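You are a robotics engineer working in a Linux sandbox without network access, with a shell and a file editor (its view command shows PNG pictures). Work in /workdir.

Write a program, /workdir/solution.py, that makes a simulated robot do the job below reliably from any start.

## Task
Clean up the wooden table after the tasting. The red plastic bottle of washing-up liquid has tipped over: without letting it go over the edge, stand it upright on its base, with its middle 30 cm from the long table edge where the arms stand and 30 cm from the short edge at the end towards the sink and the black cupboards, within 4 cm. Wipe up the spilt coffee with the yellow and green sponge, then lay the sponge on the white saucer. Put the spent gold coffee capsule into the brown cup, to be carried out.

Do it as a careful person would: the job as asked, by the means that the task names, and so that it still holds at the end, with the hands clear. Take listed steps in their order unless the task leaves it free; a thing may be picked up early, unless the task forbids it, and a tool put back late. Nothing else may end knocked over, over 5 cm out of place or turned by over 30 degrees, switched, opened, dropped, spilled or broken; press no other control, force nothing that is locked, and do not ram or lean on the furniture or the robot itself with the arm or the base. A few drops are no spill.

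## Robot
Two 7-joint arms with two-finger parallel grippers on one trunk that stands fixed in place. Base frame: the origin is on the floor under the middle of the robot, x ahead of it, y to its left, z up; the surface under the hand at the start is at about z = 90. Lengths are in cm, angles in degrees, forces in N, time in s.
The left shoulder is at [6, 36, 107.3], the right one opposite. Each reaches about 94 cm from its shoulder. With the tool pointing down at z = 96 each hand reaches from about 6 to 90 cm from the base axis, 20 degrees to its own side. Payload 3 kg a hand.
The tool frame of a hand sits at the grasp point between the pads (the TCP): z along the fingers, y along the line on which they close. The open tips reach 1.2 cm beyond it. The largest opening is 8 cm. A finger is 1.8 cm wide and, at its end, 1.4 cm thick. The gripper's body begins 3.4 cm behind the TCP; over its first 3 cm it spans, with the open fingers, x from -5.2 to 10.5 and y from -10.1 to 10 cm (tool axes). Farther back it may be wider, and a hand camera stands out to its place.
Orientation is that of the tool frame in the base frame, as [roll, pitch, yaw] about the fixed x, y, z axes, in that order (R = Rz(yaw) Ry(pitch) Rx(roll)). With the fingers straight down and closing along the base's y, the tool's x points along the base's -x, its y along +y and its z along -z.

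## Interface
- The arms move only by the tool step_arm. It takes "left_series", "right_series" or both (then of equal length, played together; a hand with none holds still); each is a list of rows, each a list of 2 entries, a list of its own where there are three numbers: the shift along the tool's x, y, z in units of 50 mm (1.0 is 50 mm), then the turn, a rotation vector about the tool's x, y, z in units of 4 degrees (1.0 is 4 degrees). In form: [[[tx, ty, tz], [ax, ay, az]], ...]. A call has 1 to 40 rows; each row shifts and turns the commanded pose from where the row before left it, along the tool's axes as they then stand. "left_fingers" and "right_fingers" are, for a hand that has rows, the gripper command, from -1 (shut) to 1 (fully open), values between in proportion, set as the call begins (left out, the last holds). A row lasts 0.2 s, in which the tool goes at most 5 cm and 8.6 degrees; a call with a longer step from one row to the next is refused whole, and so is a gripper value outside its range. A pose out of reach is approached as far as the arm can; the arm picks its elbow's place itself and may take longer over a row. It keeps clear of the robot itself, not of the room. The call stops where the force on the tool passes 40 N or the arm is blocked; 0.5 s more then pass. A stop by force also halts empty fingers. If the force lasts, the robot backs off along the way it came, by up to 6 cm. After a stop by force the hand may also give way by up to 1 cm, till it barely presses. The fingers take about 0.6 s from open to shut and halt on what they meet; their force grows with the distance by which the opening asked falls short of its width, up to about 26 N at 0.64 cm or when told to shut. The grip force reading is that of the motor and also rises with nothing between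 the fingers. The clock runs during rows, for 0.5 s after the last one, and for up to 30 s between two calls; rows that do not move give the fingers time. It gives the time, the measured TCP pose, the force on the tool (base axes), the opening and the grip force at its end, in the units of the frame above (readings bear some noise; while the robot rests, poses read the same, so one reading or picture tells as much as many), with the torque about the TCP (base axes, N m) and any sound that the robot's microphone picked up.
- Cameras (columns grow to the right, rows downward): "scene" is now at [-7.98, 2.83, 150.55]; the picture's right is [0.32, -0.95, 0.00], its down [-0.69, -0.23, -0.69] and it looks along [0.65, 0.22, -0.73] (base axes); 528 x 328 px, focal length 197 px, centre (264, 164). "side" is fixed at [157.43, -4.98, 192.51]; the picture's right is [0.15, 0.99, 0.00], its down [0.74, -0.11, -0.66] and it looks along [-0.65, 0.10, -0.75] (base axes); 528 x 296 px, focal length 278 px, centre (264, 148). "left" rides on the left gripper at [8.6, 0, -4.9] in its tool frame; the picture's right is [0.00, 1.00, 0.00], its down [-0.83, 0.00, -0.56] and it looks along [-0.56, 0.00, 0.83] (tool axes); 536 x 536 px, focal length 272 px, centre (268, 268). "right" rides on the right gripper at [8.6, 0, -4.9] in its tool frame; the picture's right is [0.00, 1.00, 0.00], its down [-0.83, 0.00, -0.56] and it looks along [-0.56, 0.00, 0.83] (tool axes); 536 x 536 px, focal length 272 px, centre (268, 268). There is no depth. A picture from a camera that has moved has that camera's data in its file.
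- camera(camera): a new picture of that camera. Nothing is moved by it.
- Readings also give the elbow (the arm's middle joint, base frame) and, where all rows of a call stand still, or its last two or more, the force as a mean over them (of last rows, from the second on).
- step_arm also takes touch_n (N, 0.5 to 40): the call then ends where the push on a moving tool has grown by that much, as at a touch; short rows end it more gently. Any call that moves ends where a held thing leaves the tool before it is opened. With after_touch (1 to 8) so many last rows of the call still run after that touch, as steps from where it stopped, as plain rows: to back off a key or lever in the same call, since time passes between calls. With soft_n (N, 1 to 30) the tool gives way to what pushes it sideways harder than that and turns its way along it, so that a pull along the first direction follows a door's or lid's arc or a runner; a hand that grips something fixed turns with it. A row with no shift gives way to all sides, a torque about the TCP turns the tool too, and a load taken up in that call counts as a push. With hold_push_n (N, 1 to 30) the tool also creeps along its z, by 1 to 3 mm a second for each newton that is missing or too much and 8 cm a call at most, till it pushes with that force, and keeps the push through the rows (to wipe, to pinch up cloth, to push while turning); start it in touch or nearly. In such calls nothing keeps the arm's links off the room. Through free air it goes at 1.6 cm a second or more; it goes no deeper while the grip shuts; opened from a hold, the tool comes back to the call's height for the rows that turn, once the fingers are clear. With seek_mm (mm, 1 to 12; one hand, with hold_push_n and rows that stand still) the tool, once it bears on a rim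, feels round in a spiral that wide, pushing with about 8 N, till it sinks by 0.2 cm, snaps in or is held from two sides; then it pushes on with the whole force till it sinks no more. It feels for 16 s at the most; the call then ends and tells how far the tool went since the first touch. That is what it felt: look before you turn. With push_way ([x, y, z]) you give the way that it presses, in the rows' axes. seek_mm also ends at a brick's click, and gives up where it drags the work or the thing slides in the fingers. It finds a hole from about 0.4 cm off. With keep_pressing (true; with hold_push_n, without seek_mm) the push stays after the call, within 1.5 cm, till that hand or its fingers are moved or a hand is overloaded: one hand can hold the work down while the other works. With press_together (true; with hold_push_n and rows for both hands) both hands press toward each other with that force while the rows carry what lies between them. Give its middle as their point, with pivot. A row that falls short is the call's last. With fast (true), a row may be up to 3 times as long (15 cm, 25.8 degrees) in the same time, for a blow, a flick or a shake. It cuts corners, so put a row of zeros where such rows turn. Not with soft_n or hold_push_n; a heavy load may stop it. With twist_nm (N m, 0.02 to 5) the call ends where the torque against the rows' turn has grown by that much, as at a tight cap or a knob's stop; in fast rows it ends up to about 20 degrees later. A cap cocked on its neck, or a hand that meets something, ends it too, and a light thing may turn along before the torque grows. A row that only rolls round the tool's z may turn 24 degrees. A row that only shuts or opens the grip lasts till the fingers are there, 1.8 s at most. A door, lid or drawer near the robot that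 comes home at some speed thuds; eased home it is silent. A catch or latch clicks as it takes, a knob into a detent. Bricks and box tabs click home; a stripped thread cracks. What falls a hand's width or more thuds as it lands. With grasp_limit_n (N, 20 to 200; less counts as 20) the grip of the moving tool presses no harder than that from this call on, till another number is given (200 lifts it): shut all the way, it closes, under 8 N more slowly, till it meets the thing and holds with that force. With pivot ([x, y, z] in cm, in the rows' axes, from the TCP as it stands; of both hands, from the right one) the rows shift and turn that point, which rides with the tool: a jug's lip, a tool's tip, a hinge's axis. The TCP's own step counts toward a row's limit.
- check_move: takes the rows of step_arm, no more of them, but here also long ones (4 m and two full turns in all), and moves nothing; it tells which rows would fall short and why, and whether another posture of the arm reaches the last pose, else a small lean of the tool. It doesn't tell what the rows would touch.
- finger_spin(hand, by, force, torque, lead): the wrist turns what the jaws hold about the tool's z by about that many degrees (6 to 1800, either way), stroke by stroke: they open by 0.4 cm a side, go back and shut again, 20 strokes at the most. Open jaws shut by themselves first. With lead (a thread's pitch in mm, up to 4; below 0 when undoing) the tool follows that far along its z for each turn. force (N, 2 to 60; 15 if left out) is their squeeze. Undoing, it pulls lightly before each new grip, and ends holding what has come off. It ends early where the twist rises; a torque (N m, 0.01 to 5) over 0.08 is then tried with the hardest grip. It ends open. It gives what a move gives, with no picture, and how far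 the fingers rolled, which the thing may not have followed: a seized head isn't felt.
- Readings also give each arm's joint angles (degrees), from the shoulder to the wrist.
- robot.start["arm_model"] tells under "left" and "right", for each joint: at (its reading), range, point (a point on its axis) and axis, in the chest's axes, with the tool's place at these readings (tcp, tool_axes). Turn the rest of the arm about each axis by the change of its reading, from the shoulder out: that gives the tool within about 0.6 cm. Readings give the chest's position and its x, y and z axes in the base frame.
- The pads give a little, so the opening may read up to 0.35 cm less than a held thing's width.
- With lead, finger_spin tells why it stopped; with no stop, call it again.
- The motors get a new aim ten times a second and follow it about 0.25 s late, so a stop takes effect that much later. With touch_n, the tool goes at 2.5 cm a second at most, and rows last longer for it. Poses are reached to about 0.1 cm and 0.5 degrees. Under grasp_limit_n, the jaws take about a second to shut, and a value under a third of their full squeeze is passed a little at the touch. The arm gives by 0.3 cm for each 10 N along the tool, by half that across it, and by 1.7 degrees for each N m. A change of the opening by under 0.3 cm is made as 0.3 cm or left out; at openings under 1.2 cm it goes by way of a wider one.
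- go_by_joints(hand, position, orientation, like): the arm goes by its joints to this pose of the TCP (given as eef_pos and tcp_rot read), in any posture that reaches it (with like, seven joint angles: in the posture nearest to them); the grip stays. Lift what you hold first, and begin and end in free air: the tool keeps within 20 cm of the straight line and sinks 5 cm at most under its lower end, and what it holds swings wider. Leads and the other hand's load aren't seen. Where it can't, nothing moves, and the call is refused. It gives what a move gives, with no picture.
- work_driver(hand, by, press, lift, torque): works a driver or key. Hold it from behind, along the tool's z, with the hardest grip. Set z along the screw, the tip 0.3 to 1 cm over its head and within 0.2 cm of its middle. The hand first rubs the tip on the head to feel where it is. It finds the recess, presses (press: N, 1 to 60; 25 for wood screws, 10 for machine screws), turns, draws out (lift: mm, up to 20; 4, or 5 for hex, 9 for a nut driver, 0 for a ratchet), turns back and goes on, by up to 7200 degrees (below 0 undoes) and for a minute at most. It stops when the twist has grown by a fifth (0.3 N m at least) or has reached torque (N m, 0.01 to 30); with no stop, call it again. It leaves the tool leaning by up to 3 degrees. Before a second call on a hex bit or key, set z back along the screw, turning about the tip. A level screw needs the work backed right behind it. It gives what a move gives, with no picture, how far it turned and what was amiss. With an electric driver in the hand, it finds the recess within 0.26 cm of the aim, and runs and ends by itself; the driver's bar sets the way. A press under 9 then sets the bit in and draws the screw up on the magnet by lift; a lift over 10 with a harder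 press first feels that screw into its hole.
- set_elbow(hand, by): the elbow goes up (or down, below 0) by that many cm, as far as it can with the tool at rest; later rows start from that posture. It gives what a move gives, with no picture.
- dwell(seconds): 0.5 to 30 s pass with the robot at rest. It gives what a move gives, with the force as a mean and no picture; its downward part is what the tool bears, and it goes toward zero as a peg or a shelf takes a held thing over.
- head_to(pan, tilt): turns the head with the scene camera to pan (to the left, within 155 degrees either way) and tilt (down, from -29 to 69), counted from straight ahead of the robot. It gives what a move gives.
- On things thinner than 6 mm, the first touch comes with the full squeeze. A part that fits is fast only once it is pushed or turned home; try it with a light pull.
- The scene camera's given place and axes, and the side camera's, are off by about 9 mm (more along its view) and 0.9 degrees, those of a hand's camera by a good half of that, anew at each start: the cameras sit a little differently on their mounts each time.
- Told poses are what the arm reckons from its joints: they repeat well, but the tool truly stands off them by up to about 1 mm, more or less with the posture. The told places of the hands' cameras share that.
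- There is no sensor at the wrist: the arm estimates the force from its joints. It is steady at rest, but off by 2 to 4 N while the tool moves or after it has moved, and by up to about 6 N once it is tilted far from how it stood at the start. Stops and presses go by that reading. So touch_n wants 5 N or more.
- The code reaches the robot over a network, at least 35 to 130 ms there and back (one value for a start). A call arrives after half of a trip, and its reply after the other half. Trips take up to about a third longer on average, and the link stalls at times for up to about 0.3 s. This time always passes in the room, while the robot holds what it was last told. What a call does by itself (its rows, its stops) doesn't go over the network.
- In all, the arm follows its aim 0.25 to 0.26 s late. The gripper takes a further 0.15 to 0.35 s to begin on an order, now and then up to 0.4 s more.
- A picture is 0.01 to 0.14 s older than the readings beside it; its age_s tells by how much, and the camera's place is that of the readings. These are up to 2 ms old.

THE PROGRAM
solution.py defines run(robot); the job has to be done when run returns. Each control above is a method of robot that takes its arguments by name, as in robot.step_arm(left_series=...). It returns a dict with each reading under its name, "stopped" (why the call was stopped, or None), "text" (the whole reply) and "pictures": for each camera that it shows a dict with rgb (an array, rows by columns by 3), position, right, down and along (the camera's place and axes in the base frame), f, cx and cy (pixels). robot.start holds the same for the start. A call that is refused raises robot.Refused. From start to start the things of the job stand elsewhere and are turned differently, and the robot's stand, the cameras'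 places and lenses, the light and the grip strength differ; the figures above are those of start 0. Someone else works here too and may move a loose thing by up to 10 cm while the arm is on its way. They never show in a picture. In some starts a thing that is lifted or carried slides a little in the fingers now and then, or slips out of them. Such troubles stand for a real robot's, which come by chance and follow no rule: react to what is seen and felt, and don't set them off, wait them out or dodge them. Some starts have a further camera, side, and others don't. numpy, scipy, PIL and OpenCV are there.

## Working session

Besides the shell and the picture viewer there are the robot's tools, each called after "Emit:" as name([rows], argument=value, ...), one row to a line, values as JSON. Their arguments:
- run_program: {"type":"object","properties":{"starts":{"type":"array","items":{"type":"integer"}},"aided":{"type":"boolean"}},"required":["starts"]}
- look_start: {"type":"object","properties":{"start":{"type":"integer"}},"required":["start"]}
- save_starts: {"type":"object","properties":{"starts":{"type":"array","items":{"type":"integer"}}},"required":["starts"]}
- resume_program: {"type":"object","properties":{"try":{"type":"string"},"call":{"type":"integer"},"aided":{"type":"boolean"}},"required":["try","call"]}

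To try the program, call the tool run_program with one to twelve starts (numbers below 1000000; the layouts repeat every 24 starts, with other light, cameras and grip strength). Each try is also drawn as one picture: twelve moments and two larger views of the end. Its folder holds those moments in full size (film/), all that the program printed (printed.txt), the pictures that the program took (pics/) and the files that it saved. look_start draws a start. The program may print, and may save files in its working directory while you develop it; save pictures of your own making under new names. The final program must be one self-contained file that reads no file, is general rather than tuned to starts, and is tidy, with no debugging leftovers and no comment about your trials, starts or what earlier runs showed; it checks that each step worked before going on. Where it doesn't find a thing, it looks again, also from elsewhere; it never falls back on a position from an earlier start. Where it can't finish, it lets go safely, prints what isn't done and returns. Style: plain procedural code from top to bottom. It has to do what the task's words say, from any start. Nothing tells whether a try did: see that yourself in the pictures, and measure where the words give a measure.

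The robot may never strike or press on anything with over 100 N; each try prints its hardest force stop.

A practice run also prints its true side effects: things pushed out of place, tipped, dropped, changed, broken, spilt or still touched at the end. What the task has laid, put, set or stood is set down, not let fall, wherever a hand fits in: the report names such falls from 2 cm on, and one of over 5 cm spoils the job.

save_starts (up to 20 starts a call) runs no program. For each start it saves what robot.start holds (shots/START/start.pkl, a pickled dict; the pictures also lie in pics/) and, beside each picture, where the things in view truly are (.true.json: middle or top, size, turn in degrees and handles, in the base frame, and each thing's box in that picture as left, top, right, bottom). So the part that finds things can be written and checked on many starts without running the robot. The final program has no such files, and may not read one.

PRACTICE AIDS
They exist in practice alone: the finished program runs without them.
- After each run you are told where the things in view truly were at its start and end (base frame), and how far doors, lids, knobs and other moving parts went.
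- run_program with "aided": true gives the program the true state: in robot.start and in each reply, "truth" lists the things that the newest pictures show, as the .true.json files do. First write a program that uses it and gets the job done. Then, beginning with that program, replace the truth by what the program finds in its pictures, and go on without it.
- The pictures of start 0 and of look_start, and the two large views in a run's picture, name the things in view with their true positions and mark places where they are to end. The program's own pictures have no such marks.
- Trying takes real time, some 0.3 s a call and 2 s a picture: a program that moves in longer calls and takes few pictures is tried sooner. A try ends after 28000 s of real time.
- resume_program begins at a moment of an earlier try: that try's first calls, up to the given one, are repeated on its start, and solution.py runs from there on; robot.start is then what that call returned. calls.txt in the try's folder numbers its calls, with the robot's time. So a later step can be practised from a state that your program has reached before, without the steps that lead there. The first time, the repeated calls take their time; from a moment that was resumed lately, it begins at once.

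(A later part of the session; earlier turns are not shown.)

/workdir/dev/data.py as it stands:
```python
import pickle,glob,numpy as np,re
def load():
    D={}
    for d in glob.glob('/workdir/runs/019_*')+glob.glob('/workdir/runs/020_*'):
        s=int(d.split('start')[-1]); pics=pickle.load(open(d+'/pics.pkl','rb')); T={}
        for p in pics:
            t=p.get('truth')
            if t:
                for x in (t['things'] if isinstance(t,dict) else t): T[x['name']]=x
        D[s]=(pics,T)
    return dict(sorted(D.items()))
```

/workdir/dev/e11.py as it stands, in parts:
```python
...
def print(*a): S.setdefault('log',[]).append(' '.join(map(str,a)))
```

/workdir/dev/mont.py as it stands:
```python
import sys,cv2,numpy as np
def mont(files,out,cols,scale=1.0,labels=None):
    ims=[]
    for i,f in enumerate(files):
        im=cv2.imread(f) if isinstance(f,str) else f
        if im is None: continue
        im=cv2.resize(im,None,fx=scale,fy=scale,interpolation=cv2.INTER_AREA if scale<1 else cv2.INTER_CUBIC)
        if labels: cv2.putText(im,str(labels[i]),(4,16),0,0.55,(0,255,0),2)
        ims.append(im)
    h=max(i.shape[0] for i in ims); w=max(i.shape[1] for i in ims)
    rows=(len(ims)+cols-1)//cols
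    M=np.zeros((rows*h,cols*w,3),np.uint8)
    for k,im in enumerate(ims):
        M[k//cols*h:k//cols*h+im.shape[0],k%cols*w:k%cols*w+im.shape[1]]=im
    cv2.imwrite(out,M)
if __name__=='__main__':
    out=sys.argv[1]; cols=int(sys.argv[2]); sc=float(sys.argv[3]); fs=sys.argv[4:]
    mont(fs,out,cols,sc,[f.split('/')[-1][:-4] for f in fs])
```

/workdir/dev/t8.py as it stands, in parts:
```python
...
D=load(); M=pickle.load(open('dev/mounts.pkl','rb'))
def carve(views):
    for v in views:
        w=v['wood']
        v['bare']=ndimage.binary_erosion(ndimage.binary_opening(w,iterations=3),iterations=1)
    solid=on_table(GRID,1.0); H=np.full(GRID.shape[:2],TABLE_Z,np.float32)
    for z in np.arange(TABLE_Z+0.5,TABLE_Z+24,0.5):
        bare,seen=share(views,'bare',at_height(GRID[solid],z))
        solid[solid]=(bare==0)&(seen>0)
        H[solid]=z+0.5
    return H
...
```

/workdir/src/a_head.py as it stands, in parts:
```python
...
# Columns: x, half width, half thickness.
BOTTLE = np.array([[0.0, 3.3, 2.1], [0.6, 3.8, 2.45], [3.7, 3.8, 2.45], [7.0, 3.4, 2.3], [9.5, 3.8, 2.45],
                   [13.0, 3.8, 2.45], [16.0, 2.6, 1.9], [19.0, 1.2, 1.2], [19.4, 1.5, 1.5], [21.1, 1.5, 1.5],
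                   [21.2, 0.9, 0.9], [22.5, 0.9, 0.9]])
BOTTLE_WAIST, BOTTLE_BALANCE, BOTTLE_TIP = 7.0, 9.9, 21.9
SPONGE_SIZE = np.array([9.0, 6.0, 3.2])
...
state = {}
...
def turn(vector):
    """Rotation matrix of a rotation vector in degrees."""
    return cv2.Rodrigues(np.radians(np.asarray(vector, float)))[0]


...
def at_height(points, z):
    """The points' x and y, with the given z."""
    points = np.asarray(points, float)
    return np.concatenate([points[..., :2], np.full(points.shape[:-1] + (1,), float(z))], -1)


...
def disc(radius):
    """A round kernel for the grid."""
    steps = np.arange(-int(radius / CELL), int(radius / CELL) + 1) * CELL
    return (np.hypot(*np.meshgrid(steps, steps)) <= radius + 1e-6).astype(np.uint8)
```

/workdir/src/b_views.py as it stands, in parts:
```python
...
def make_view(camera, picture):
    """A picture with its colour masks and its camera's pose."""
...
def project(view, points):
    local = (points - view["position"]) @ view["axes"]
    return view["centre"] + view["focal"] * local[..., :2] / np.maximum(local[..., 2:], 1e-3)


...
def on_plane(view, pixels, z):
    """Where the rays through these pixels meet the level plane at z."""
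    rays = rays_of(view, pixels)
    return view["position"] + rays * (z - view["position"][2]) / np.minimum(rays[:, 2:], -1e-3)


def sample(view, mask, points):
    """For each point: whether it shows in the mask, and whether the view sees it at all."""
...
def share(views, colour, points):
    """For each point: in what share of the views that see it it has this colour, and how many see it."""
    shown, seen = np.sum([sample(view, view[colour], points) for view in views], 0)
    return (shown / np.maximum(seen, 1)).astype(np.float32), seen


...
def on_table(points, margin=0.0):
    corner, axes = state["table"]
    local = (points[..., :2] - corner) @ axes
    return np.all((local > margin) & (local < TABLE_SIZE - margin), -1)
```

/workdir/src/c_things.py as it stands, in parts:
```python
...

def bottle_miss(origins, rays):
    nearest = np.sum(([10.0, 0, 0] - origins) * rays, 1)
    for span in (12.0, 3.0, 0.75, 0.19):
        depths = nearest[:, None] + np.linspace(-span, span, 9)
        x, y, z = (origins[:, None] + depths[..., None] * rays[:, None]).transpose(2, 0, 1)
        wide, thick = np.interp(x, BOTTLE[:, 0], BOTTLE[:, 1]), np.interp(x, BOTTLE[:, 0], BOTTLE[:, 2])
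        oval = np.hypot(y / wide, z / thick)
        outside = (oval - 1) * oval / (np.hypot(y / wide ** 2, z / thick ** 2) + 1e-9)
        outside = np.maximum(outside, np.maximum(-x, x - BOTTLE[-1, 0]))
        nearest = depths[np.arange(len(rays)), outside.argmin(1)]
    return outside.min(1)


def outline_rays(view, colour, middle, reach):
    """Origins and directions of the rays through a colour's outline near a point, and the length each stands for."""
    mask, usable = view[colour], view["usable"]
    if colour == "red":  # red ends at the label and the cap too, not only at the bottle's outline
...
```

View /workdir/dev/m.png

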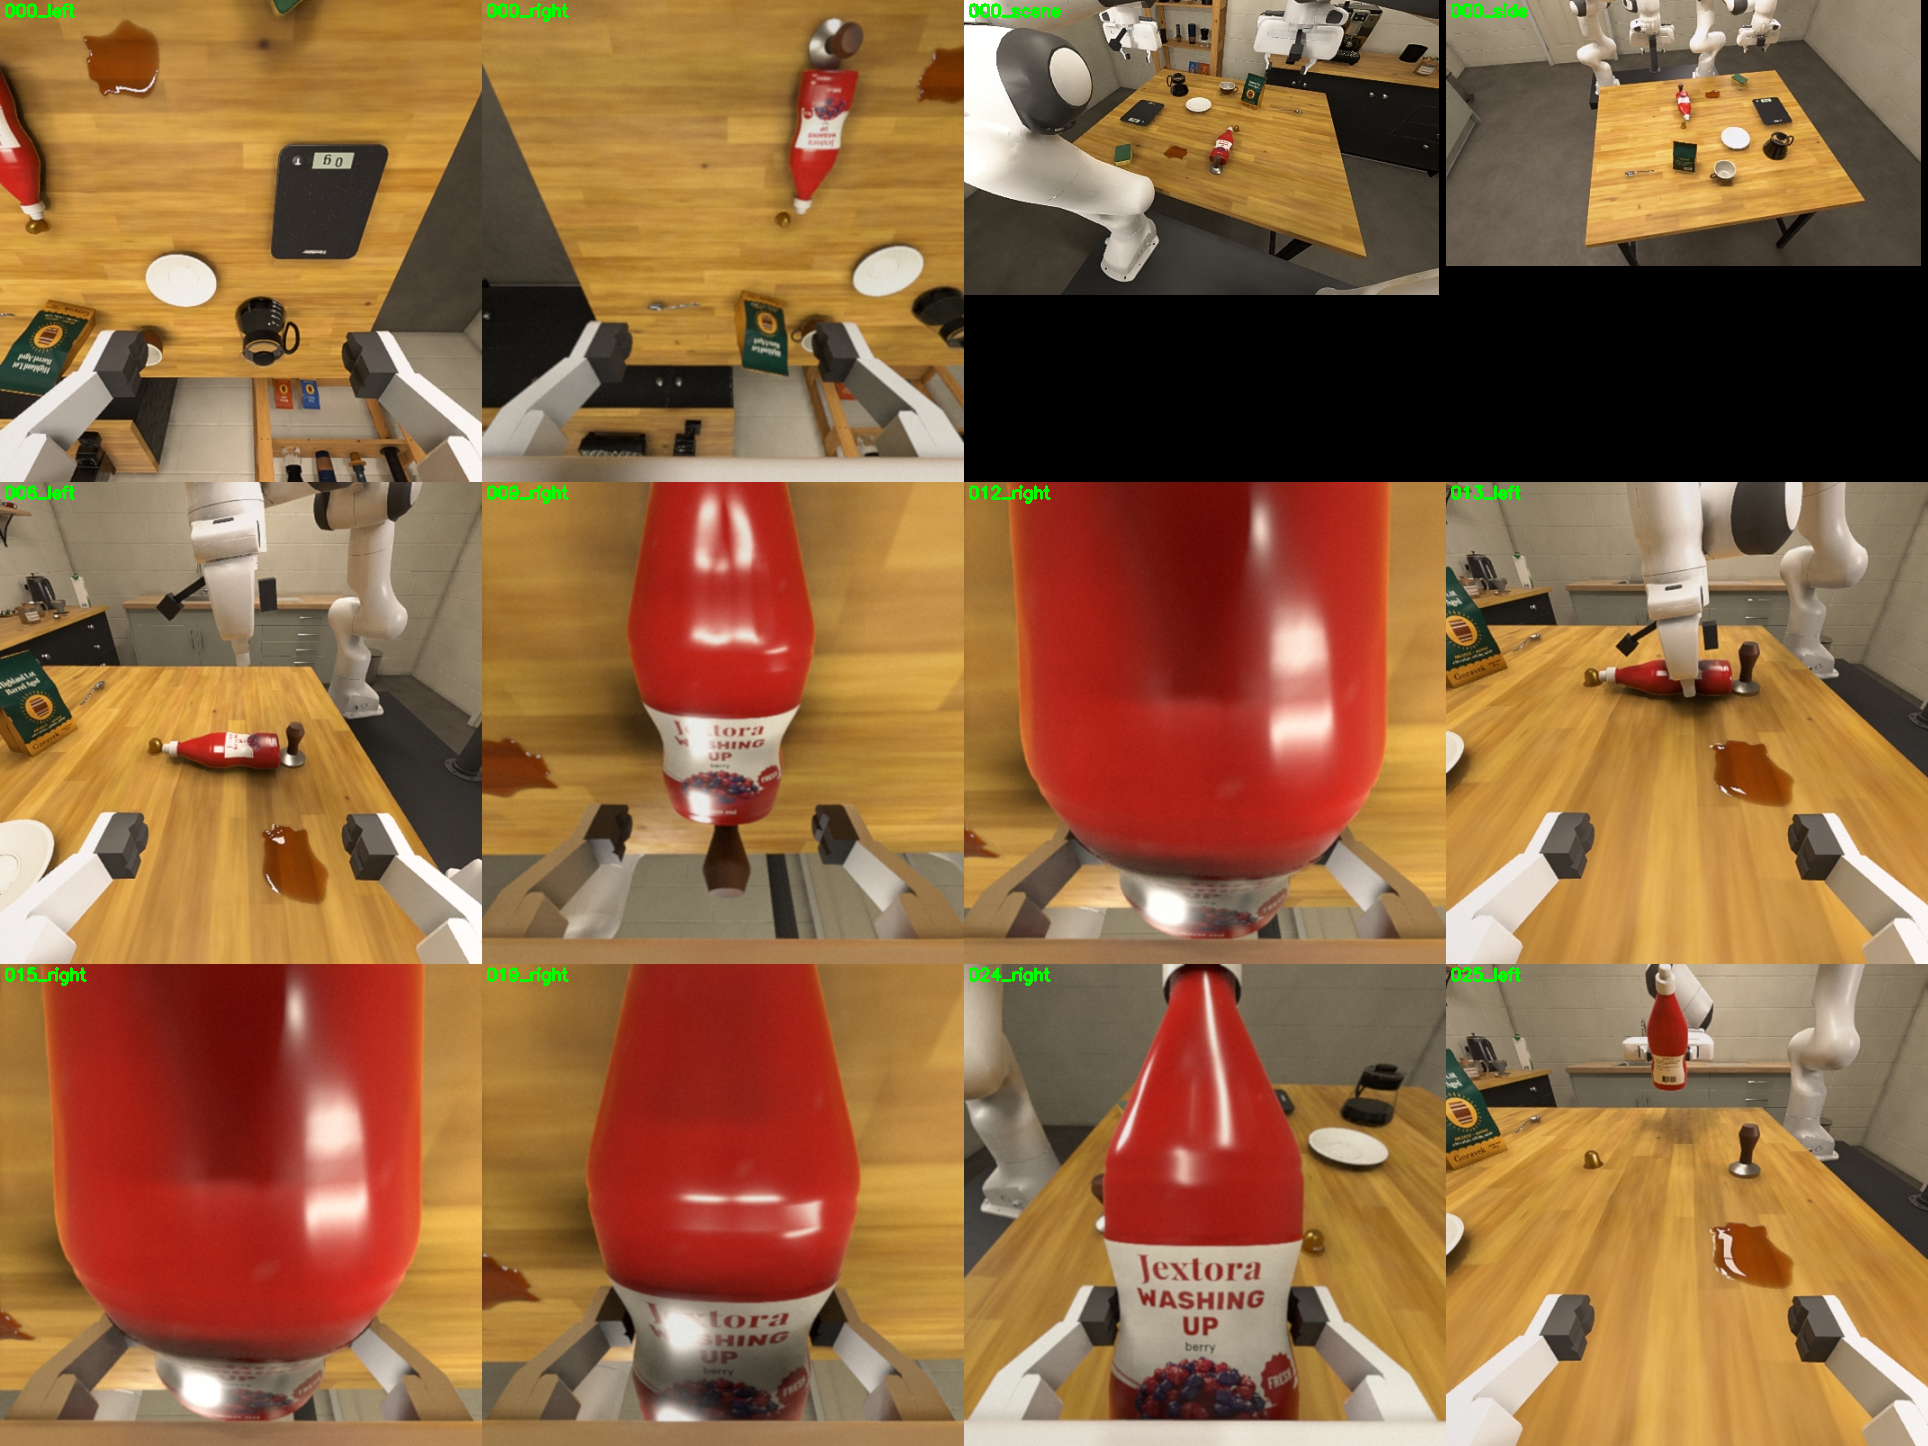

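```bash
cd /workdir && cat > dev/t9.py <<'E'
import sys,time; sys.path.insert(0,'dev')
from data import *
for f in ('a_head','b_views','c_things'): exec(open(f'src/{f}.py').read())
np.set_printoptions(precision=2,suppress=True,linewidth=250)
from scipy.optimize import least_squares
D=load(); M=pickle.load(open('dev/mounts.pkl','rb'))
xs=np.array([0,0.5,1.5,3.5,5.2,7,8.5,10,13,14.5,16.5,19.0])
tail=BOTTLE[8:].copy()
W=np.interp(xs,BOTTLE[:,0],BOTTLE[:,1]); Tk=np.interp(xs,BOTTLE[:,0],BOTTLE[:,2])
sets=[]
for s,(pics,T) in D.items():
    if s%24 in (3,12,14,17,19): continue
    state['mounts']=M[s]; V=[make_view(p['cam'],p) for p in pics]
    B=T['washing-up liquid']; R=turn((B['yaw']+90)*UP); c=np.array(B['centre']); 
    o=np.concatenate([outline_rays(v,'red',c,13) for v in V[1:7]+[V[8]]])
    sets.append([s,o,c-R[:,0]*11.25,R,c]); 
print([ (x[0],x[4][2]) for x in sets])
def setp(p):
    global BOTTLE
    BOTTLE=np.r_[np.c_[xs,p[:len(xs)],p[len(xs):2*len(xs)]],tail]
def miss(o,P,R): return bottle_miss((o[:,:3]-P)@R,o[:,3:6]@R)
p=np.r_[W,Tk]; p0=p.copy()
for it in range(4):
    setp(p)
    for x in sets:
        s,o,P,R,c=x
        f=lambda d:np.r_[miss(o,P+[d[0],d[1],0],turn(d[2]*UP)@R)/0.1,(P+[d[0],d[1],0]+R[:,0]*11.25-c)[0]/0.02]
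        d=least_squares(f,np.zeros(3),loss='cauchy',diff_step=None,x_scale=[1,1,5],max_nfev=8).x
        x[2]=P+[d[0],d[1],0]; x[3]=turn(d[2]*UP)@R
    O=np.concatenate([np.c_[(o[:,:3]-P)@R,o[:,3:6]@R] for s,o,P,R,c in sets])
    O=O[abs(bottle_miss(O[:,:3],O[:,3:]))<0.7][::2]
    def g(p):
        setp(p); return np.r_[bottle_miss(O[:,:3],O[:,3:])/0.1,(p-p0)/0.4]
    r=least_squares(g,p,loss='cauchy',max_nfev=8,diff_step=0.01); p=r.x; setp(p)
    print(it,np.median(abs(r.fun))*0.1); 
print(BOTTLE)
print(np.array([np.r_[s,P+R[:,0]*11.25-c] for s,o,P,R,c in sets]).T)
E
time python3 dev/t9.py
```

```text
[(16, np.float64(92.5)), (18, np.float64(92.5)), (20, np.float64(92.5)), (21, np.float64(92.5)), (22, np.float64(92.5)), (23, np.float64(92.5)), (24, np.float64(92.5)), (25, np.float64(92.5)), (26, np.float64(92.5)), (28, np.float64(92.5)), (29, np.float64(92.5)), (30, np.float64(92.5)), (31, np.float64(92.5)), (32, np.float64(92.5)), (33, np.float64(92.5)), (34, np.float64(92.5)), (35, np.float64(92.5)), (37, np.float64(92.5)), (39, np.float64(92.5))]
0 0.08624377074885795
1 0.08190631039972937
2 0.08060722082662619
3 0.0807902407634773
[[ 0.    3.87  2.3 ]
 [ 0.5   3.83 -1.28]
 [ 1.5   3.69  3.55]
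 [ 3.5   3.79  2.89]
 [ 5.2   3.45  2.95]
 [ 7.    3.15  2.42]
 [ 8.5   3.34  2.69]
 [10.    3.78  2.97]
 [13.    3.68  3.03]
 [14.5   3.06  2.34]
 [16.5   2.19  1.96]
 [19.    1.09  1.15]
 [19.4   1.5   1.5 ]
 [21.1   1.5   1.5 ]
 [21.2   0.9   0.9 ]
 [22.5   0.9   0.9 ]]
[[16.   18.   20.   21.   22.   23.   24.   25.   26.   28.   29.   30.   31.   32.   33.   34.   35.   37.   39.  ]
 [ 0.08  0.23  0.32 -0.04 -0.    0.22  0.17  0.19  0.06  0.08 -0.08  0.28  0.07  0.01 -0.09  0.09  0.02  0.07  0.15]
 [ 0.05  0.05  0.07 -0.03 -0.05  0.03  0.11  0.03  0.02 -0.07 -0.01  0.13  0.02  0.02 -0.05 -0.02 -0.06 -0.12  0.02]
 [ 0.    0.    0.    0.    0.    0.    0.    0.    0.    0.    0.    0.    0.    0.    0.    0.    0.    0.    0.  ]]
real	0m13.346s
user	0m15.108s
sys	0m0.188s
```

```bash
cd /workdir && python3 - <<'E'
import re
s=open('dev/t9.py').read()
s=s.replace("def setp(p):\n    global BOTTLE\n","""N=2.0
def bottle_miss(origins, rays):
    nearest = np.sum(([10.0, 0, 0] - origins) * rays, 1)
    for span in (12.0, 3.0, 0.75, 0.19):
        depths = nearest[:, None] + np.linspace(-span, span, 9)
        x, y, z = (origins[:, None] + depths[..., None] * rays[:, None]).transpose(2, 0, 1)
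        wide, thick = np.interp(x, BOTTLE[:, 0], BOTTLE[:, 1]), np.interp(x, BOTTLE[:, 0], BOTTLE[:, 2])
        oval = (abs(y / wide)**N+abs(z / thick)**N)**(1/N)
        outside = np.hypot(y,z)*(1-1/(oval+1e-9))
        outside = np.maximum(outside, np.maximum(-x, x - BOTTLE[-1, 0]))
        nearest = depths[np.arange(len(rays)), outside.argmin(1)]
    return outside.min(1)
def setp(p):
    global BOTTLE,N
    N=p[-1]
""").replace("p=np.r_[W,Tk]; p0","Tk=np.array([2.2,2.45,2.5,2.5,2.45,2.3,2.4,2.5,2.5,2.2,1.75,1.15]); p=np.r_[W,Tk,2.3]; sig=np.r_[W*0+0.2,Tk*0+0.01,1]; p0").replace("(p-p0)/0.4]","(p-p0)/sig]").replace("r=least_squares(g,p,loss='cauchy',max_nfev=8,diff_step=0.01)","r=least_squares(lambda p:(lambda e:np.r_[np.sign(e[:-25])*np.sqrt(np.log1p(e[:-25]**2)),e[-25:]])(g(p)),p,max_nfev=8,diff_step=0.01)").replace("print(BOTTLE)","print(BOTTLE,N)")
open('dev/t9b.py','w').write(s)
E
time python3 dev/t9b.py | tail -25
```

```text
[(16, np.float64(92.5)), (18, np.float64(92.5)), (20, np.float64(92.5)), (21, np.float64(92.5)), (22, np.float64(92.5)), (23, np.float64(92.5)), (24, np.float64(92.5)), (25, np.float64(92.5)), (26, np.float64(92.5)), (28, np.float64(92.5)), (29, np.float64(92.5)), (30, np.float64(92.5)), (31, np.float64(92.5)), (32, np.float64(92.5)), (33, np.float64(92.5)), (34, np.float64(92.5)), (35, np.float64(92.5)), (37, np.float64(92.5)), (39, np.float64(92.5))]
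0 0.07816048124941419
1 0.07417034491397055
2 0.07405090355999648
3 0.0741236995043261
[[ 0.    3.77  2.22]
 [ 0.5   3.69  2.44]
 [ 1.5   3.74  2.5 ]
 [ 3.5   3.78  2.51]
 [ 5.2   3.42  2.45]
 [ 7.    3.05  2.3 ]
 [ 8.5   3.35  2.4 ]
 [10.    3.81  2.5 ]
 [13.    3.66  2.5 ]
 [14.5   2.96  2.19]
 [16.5   2.12  1.74]
 [19.    0.99  1.14]
 [19.4   1.5   1.5 ]
 [21.1   1.5   1.5 ]
 [21.2   0.9   0.9 ]
 [22.5   0.9   0.9 ]] 2.326446960839385
[[16.   18.   20.   21.   22.   23.   24.   25.   26.   28.   29.   30.   31.   32.   33.   34.   35.   37.   39.  ]
 [ 0.17  0.37  0.41  0.05  0.14  0.35  0.25  0.24  0.19  0.21  0.15  0.37  0.19  0.14  0.13  0.36  0.07  0.09  0.19]
 [ 0.05  0.06  0.05 -0.05 -0.08  0.02  0.09  0.02 -0.01 -0.08 -0.03  0.12  0.02  0.04 -0.08 -0.05 -0.08 -0.13  0.01]
 [ 0.    0.    0.    0.    0.    0.    0.    0.    0.    0.    0.    0.    0.    0.    0.    0.    0.    0.    0.  ]]
real	0m15.324s
user	0m18.092s
sys	0m0.186s
```

```bash
cd /workdir && python3 - <<'E'
s=open('src/a_head.py').read()
a=s.index('BOTTLE = np.array'); b=s.index('BOTTLE_WAIST')
s=s[:a]+"""BOTTLE = np.array([[0.0, 3.6, 2.2], [0.5, 3.75, 2.45], [3.5, 3.8, 2.5], [7.0, 3.05, 2.3], [10.0, 3.8, 2.5],
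                   [13.0, 3.7, 2.5], [14.5, 3.0, 2.2], [16.5, 2.15, 1.75], [19.0, 1.0, 1.1], [19.4, 1.5, 1.5],
                   [21.1, 1.5, 1.5], [21.2, 0.9, 0.9], [22.5, 0.9, 0.9]])
"""+s[b:]
open('src/a_head.py','w').write(s)
s=open('src/c_things.py').read()
s=s.replace("""        oval = np.hypot(y / wide, z / thick)
        outside = (oval - 1) * oval / (np.hypot(y / wide ** 2, z / thick ** 2) + 1e-9)
        outside = np.maximum(outside, np.maximum(-x, x - BOTTLE[-1, 0]))
""","""        oval = (abs(y / wide) ** 2.3 + abs(z / thick) ** 2.3) ** (1 / 2.3) + 1e-9
        outside = np.maximum(np.hypot(y, z) * (1 - 1 / oval), np.maximum(-x, x - BOTTLE[-1, 0]))
""")
open('src/c_things.py','w').write(s)
E
cat > dev/t10.py <<'E'
import sys,time; sys.path.insert(0,'dev')
from data import *
from mont import mont
for f in ('a_head','b_views','c_things'): exec(open(f'src/{f}.py').read())
np.set_printoptions(precision=2,suppress=True,linewidth=250)
D=load(); M=pickle.load(open('dev/mounts.pkl','rb'))
ims=[];lab=[]
for s in (24,27,29,32,35,18):
    pics,T=D[s]; state['mounts']=M[s]
    for i in (3,5):
        v=make_view(pics[i]['cam'],pics[i])
        u=project(v,np.array(T['coffee bag']['centre'])).astype(int); u=np.clip(u,80,455)
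        sl=np.s_[u[1]-80:u[1]+80,u[0]-80:u[0]+80]
        im=v['rgb'][sl][...,::-1].copy(); ims.append(im); lab.append(f'{s}/{i}')
        im=im.copy(); im[v['wood'][sl]]//=np.array([1,3,3],np.uint8); im[v['wood'][sl],0]=255; ims.append(im); lab.append('')
mont(ims,'dev/m.png',8,1.5,lab)
E
python3 dev/t10.py
```

```text
(no output)
```

View /workdir/dev/m.png

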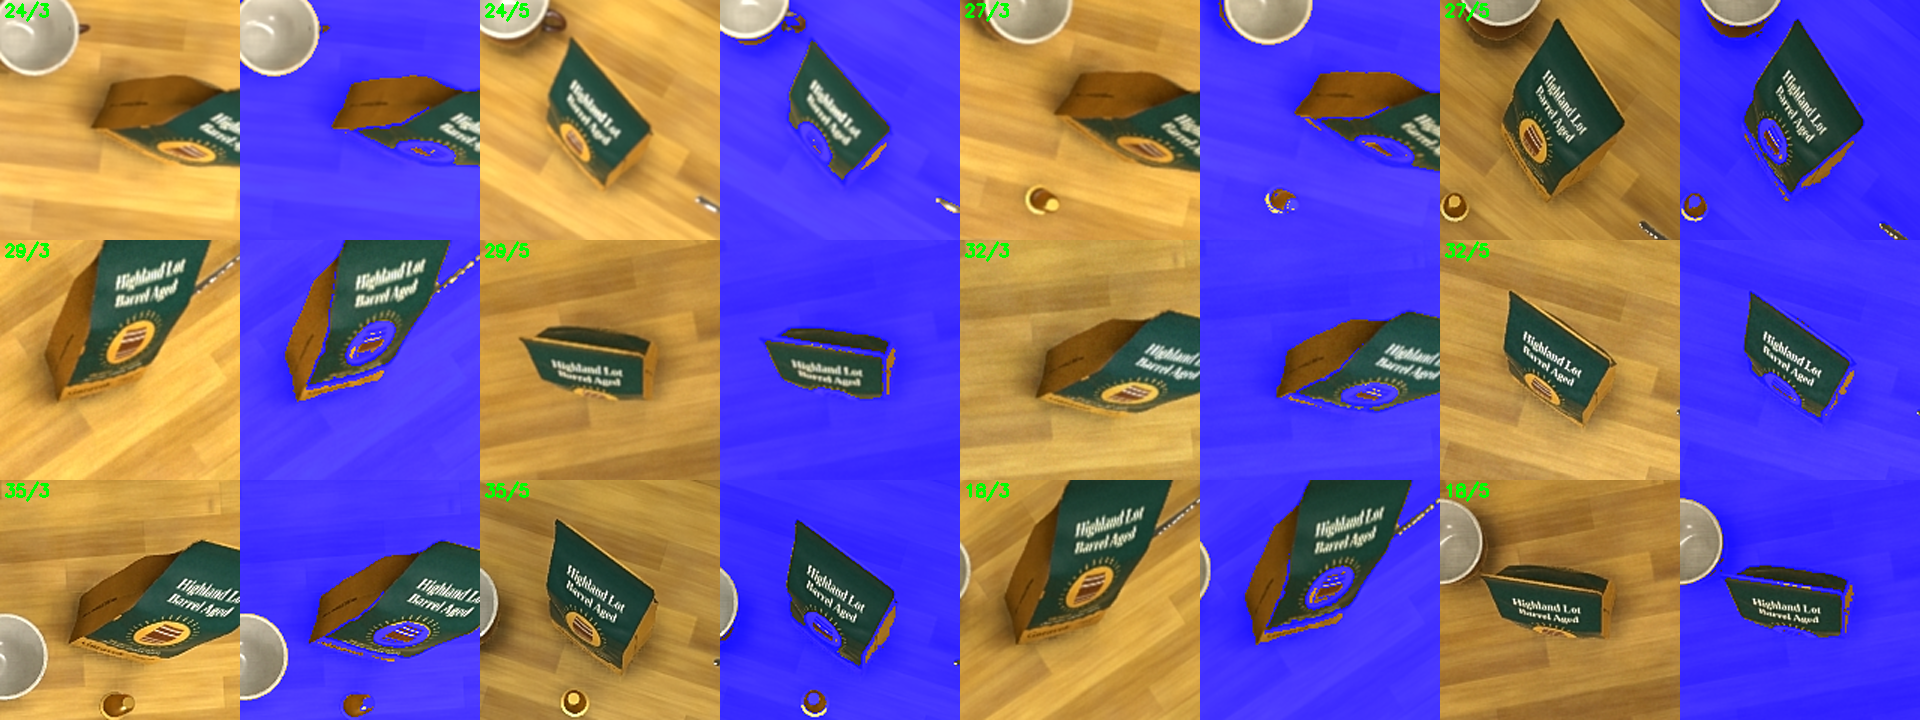

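```bash
cd /workdir && python3 - <<'E'
s=open('dev/t8.py').read()
a=s.index('def carve'); b=s.index('ims=[]')
s=s[:a]+'''def bare_wood(view):
    pixels=np.indices(view['wood'].shape)[::-1].reshape(2,-1).T
    top=on_table(on_plane(view,pixels,TABLE_Z),1.0).reshape(view['wood'].shape)
    covered=(~ndimage.binary_opening(view['wood'],iterations=2)&top&view['usable']).astype(np.uint8)
    for outline in cv2.findContours(covered,cv2.RETR_EXTERNAL,cv2.CHAIN_APPROX_SIMPLE)[0]:
        cv2.fillConvexPoly(covered,cv2.convexHull(outline),1)
    return view['wood']&(covered==0)
def carve(views):
    for v in views: v['bare']=bare_wood(v)
    bare,seen=share(views,'bare',at_height(GRID,TABLE_Z+0.5))
    solid=ndimage.binary_opening((bare==0)&(seen>0)&on_table(GRID,1.5),np.ones((2,2)))
    labels=ndimage.label(ndimage.binary_dilation(solid,disc(2)))[0]
    H=np.where(solid,TABLE_Z+2,TABLE_Z).astype(np.float32)
    for z in np.arange(TABLE_Z+1,TABLE_Z+22,0.5):
        solid[solid]=share(views,'bare',at_height(GRID[solid],z))[0]==0
        points=at_height(GRID[solid],z); hides=np.zeros(len(points),bool)
        for v in views:
            behind=on_plane(v,project(v,points),TABLE_Z)
            ij=np.clip(np.rint((behind[:,:2]-GRID[0,0])/CELL).astype(int),0,np.array(GRID.shape[:2])-1)
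            hides|=sample(v,v['bare'],points)[1]&(labels[ij[:,0],ij[:,1]]!=labels[solid])
        H[solid]=np.where(hides,np.maximum(z+0.5,H[solid]),H[solid])
    return H
'''+s[b:]
open('dev/t8b.py','w').write(s)
E
python3 dev/t8b.py 0 12 0
```

```text
0  coffee bag 112.0/108.4 kitchen scale 92.0/91.8 tamper 92.0/98.2 server lid 107.0/102.8 coffee server 106.0/101.9
1  coffee bag 112.0/108.4 kitchen scale 92.0/91.8 tamper 101.0/98.2 server lid 100.5/102.8 coffee server 100.0/101.9
2  coffee bag 112.0/108.4 kitchen scale 92.0/91.8 tamper 100.5/98.2 server lid 92.0/102.8 coffee server 92.0/101.9
3  coffee bag 112.0/108.4 kitchen scale 92.0/91.8 tamper 92.0/98.2 server lid 92.0/102.8 coffee server 92.0/101.9
4  coffee bag 112.0/108.4 kitchen scale 92.0/91.8 tamper 101.5/98.2 server lid 101.0/102.8 coffee server 100.0/101.9
5  coffee bag 112.0/108.4 kitchen scale 92.0/91.8 tamper 100.5/98.2 server lid 92.0/102.8 coffee server 92.0/101.9
6  coffee bag 112.0/108.4 kitchen scale 92.0/91.8 tamper 100.5/98.2 server lid 112.0/102.8 coffee server 112.0/101.9
7  coffee bag 112.0/108.4 kitchen scale 92.0/91.8 tamper 101.0/98.2 server lid 106.0/102.8 coffee server 106.0/101.9
8  coffee bag 112.0/108.4 kitchen scale 92.0/91.8 tamper 100.5/98.2 server lid 92.0/102.8 coffee server 92.0/101.9
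9  coffee bag 112.0/108.4 kitchen scale 92.0/91.8 tamper 100.5/98.2 server lid 100.0/102.8 coffee server 98.0/101.9
10  coffee bag 112.0/108.4 kitchen scale 92.0/91.8 tamper 101.0/98.2 server lid 100.0/102.8 coffee server 98.0/101.9
11  coffee bag 112.0/108.4 kitchen scale 92.0/91.8 tamper 100.0/98.2 server lid 111.0/102.8 coffee server 107.5/101.9
```

View /workdir/dev/m.png

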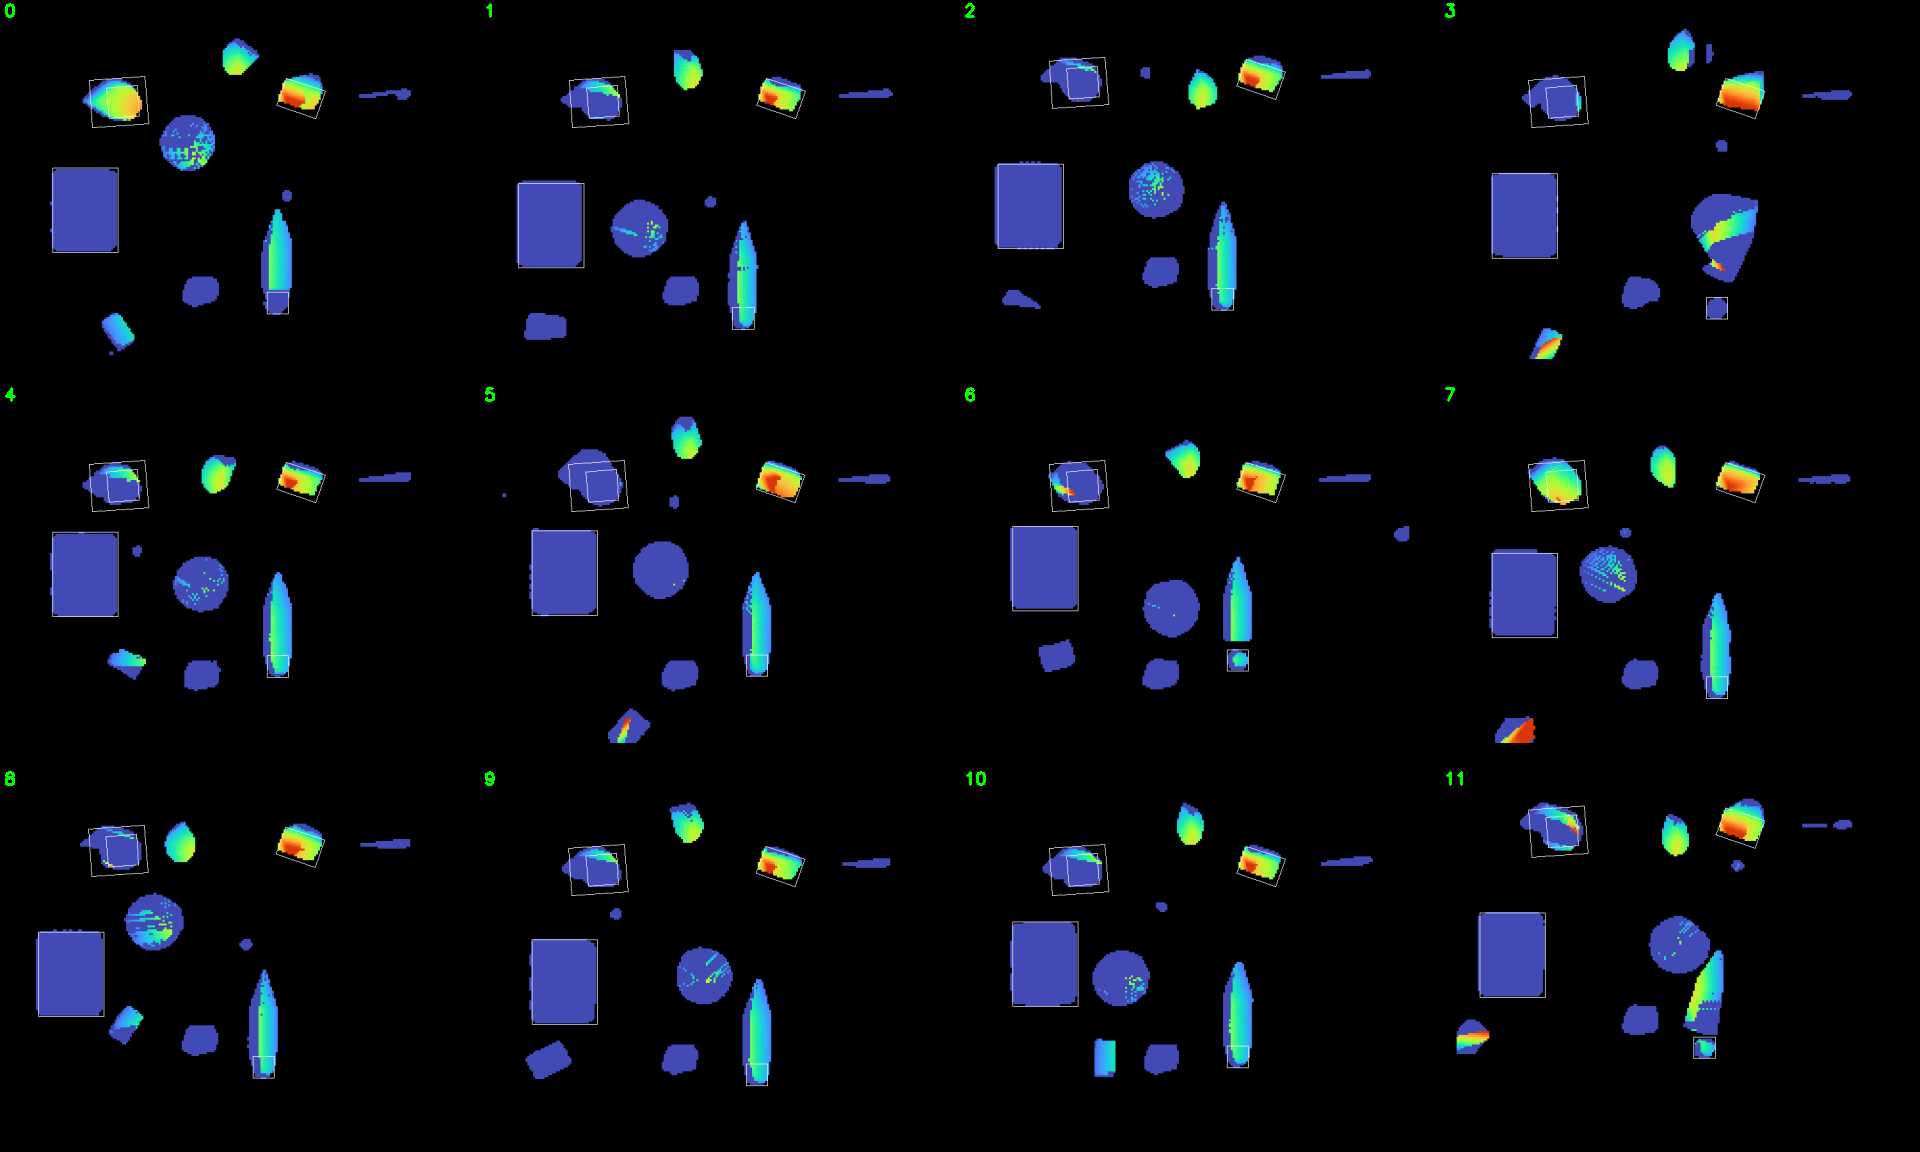

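```bash
cd /workdir && python3 - <<'E'
import pickle,glob
for s in (31,37,24,19):
    d=glob.glob(f'runs/0[12][09]_start{s}')[-1]
    log,model=pickle.load(open(d+'/log.pkl','rb'))
    print(s); print('\n'.join(l[:200] for l in log if 'left' in l)[-900:])
st=pickle.load(open('shots/0/start.pkl','rb')); print([k for k in st])
E
ls runs/009_start1 runs/011_start1 runs/015_start12; cat dev/e5.py
```

```text
31
, -43.7, -1.0, 129.5, -0.8, 84.4, -179.2] t 16.7 
joints left [ 24.7  34.6 120. ] err [-0.02  0.01 -0.01] q [3.2, -69.1, 0.6, 149.7, 0.4, 99.5, -140.9] t 36.5 
move left [ 24.7  34.6 101. ] err [ 0.1  -0.12  1.51] rot 0.1 F [-0.9, -0.1, -0.1] T [0.01, -0.06, -0.06] w 8.0 0.0 q [-45.7, -98.9, 42.4, 173.8, 43.1, 103.4, -185.9] t 39.3 
move left [ 24.7  34.6 122. ] err [ 0.03  0.14 -0.01] rot 0.2 F [-0.3, -0.1, -0.4] T [0.14, -0.11, -0.02] w 8.0 0.0 q [-44.2, -75.4, 19.2, 144.4, 19.5, 109.0, -176.9] t 41.0 
joints left [ 28.  62. 128.] err [-0.01  0.03 -0.03] q [-48.7, -43.6, -0.7, 129.4, -0.5, 84.4, -179.7] t 42.9 
joints left [ 68.56   9.92 120.  ] err [0.03 0.07 0.02] q [20.3, 12.1, 2.6, 88.2, -0.5, 64.8, -179.6] t 46.4 
move left [ 73.17   8.   101.93] err [-0.01 -0.07  0.01] rot 0.0 F [-0.5, -0.5, -1.4] T [0.16, 0.0, 0.02] w 8.0 0.1 q [21.3, 26.8, 1.6, 93.3, -1.0, 45.0, -179.2] t 55.3 
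37
joints left [ 79.98  34.4  134.  ] err [-0.02 -0.04  0.04] q [0.3, 17.9, 1.2, 67.3, -0.4, 60.9, -179.8] t 10.8 
joints left [ 37.   36.4 134. ] err [-0.04 -0.01 -0.03] q [2.2, -58.5, -1.3, 135.5, -2.3, 72.9, -178.0] t 13.7 
joints left [ 28.  62. 128.] err [0.02 0.02 0.  ] q [-48.2, -43.7, -1.0, 129.5, -0.7, 84.2, -179.5] t 15.9 
joints left [ 28.7  24.1 120. ] err [-0.06 -0.01 -0.03] q [27.7, -55.8, -0.1, 145.0, 0.1, 90.8, -140.1] t 37.2 
move left [ 28.7  24.1 101. ] err [0.04 0.05 0.09] rot 0.1 F [0.8, -1.2, -0.2] T [0.07, 0.05, -0.08] w 7.99 0.1 q [28.2, -54.8, -0.9, 172.4, -0.6, 62.3, -139.8] t 38.9 
move left [ 28.7  24.1 122. ] err [-0.06 -0.03 -0.03] rot 0.2 F [0.6, -0.6, -1.1] T [0.11, 0.14, -0.09] w 7.99 0.0 q [28.0, -55.0, -0.2, 141.7, 0.0, 93.0, -139.9] t 40.7 
joints left [ 28.  62. 128.] err [-0.04  0.01  0.01] q [-48.1, -43.7, -1.1, 129.4, -0.8, 84.5, -179.3] t 43.6 
24
, -43.9, -1.1, 129.6, -0.9, 84.1, -179.3] t 15.4 
joints left [ 29.1  53.3 120. ] err [0.02 0.01 0.01] q [-34.1, -49.4, -1.8, 141.9, -1.3, 87.6, -138.4] t 38.7 
move left [ 29.1  53.3 101. ] err [-0.03  0.02  0.07] rot 0.2 F [0.7, 1.2, -0.2] T [-0.09, 0.12, 0.18] w 7.99 0.0 q [-34.0, -45.6, -3.3, 167.9, -2.6, 57.8, -138.2] t 40.3 
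move left [ 29.1  53.3 122. ] err [ 0.04 -0.05 -0.07] rot 0.1 F [-1.0, 2.0, -0.1] T [-0.18, -0.17, 0.08] w 7.99 0.0 q [-33.8, -48.9, -1.8, 138.7, -1.3, 90.1, -138.4] t 42.4 
joints left [ 28.  62. 128.] err [-0.04 -0.01  0.03] q [-47.9, -43.8, -1.2, 129.5, -0.8, 84.2, -179.3] t 44.1 
joints left [ 56.53  13.49 120.  ] err [ 0.03 -0.07 -0.04] q [23.2, -10.5, 0.8, 115.8, 0.0, 59.9, -180.1] t 47.0 
move left [ 61.1   11.46 101.93] err [-0.02  0.06  0.04] rot 0.2 F [0.0, 1.6, 0.3] T [-0.2, 0.17, 0.19] w 7.99 0.0 q [22.8, 6.2, 1.1, 123.5, -0.1, 35.4, -180.1] t 55.1 
19
-43.7, -1.1, 129.5, -1.0, 84.2, -179.3] t 16.6 
joints left [ 34.1  30.9 120. ] err [ 0.01 -0.05 -0.01] q [12.4, -50.0, -1.4, 142.2, -0.9, 87.9, -138.5] t 39.8 
move left [ 34.1  30.9 101. ] err [0.06 0.1  0.09] rot 0.1 F [-1.1, 0.1, 1.1] T [-0.27, -0.12, -0.02] w 8.0 0.1 q [12.4, -46.2, -2.5, 168.2, -2.0, 58.1, -138.5] t 41.4 
move left [ 34.1  30.9 122. ] err [ 0.02 -0.02 -0.05] rot 0.2 F [-1.6, -0.4, 2.3] T [-0.32, -0.1, -0.13] w 8.0 0.0 q [12.6, -49.5, -1.5, 139.1, -1.1, 90.2, -138.5] t 43.3 
joints left [ 28.  62. 128.] err [-0.03 -0.01 -0.05] q [-47.9, -43.9, -1.2, 129.7, -0.9, 84.1, -179.2] t 45.8 
joints left [ 43.22  31.12 120.  ] err [ 0.03 -0.05  0.03] q [9.5, -43.1, -1.4, 142.7, -1.6, 65.3, -178.7] t 48.3 
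move left [ 48.18  30.47 101.93] err [-0.07 -0.04 -0.03] rot 0.1 F [0.6, -0.3, 2.7] T [-0.18, 0.17, -0.03] w 8.0 0.0 q [9.9, -23.9, -2.5, 156.5, -2.3, 32.2, -178.2] t 56.4 
['stopped', 'text', 'clock', 'left_eef_pos', 'left_tcp_rot', 'left_force', 'left_torque', 'left_grip_width', 'left_finger_force', 'left_joint angles', 'left_elbow', 'right_eef_pos', 'right_tcp_rot', 'right_force', 'right_torque', 'right_grip_width', 'right_finger_force', 'right_joint angles', 'right_elbow', 'chest position', 'chest axes', 'head pan, tilt', 'pictures', 'arm_model']
runs/009_start1:
calls.txt
film
film.png
pics
pics.pkl
printed.txt
solution.py

runs/011_start1:
calls.txt
film
film.png
pics
pics.pkl
printed.txt
solution.py

runs/015_start12:
calls.txt
film
film.png
pics
pics.pkl
printed.txt
solution.py
def run(robot):
    S['robot']=robot; note(robot.start); S['model']=robot.start['arm_model']
    C=truth('coffee cup'); c=np.array(C['centre'][:2]); hh=unit(np.array(C['handles'][0][:2])-c); c=c-1.3*hh
    h='left' if c[1]>0 else 'right'; o='right' if h=='left' else 'left'; sy=36 if h=='left' else -36
    move(o,[35,-sy*1.3,125])
    cap=np.array(truth('coffee capsule')['centre']); sh=np.array([6,sy,0])
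    hd=np.degrees(np.arctan2(cap[1]-sy,cap[0]-6)); R=frame(hd,80); g=np.r_[cap[:2],92.0]
    swing(h,g+[0,0,20],R,[hd*(-1 if h=='left' else 1),20,0,90,0,90,-180]); move(h,g+[0,0,6],fingers=0.3); shot(h)
    move(h,g,step=1); grip(h,-1,6); shot(h); tell('coffee capsule')
    move(h,g+[0,0,12],step=1.5); shot(h); tell('coffee capsule'); w=S['r'][h+'_grip_width']
    d=np.r_[c,0]-sh; D=np.linalg.norm(d); d/=D; hd=np.degrees(np.arctan2(d[1],d[0])); R=frame(hd,45)
    t=sh+d*min(92.3,D-0.8)
    move(h,t-d*6+[0,0,104],R); shot(h); move(h,t+[0,0,100],R); shot(h); tell('coffee capsule')
    move(h,t+[0,0,94.2],R,step=0.3,touch_n=5); shot(h); shot('side'); tell('coffee capsule','coffee cup')
    move(h,pose(h)[0]+[0,0,0.4]); tell('coffee capsule')
    grip(h,(w+0.9)/4-1,6); shot(h); tell('coffee capsule','coffee cup')
    move(h,t+[0,0,100],R,step=1); move(h,t-d*4+[0,0,106],R); shot(h); move(h,t-d*25+[0,0,115],frame(hd,60))
```

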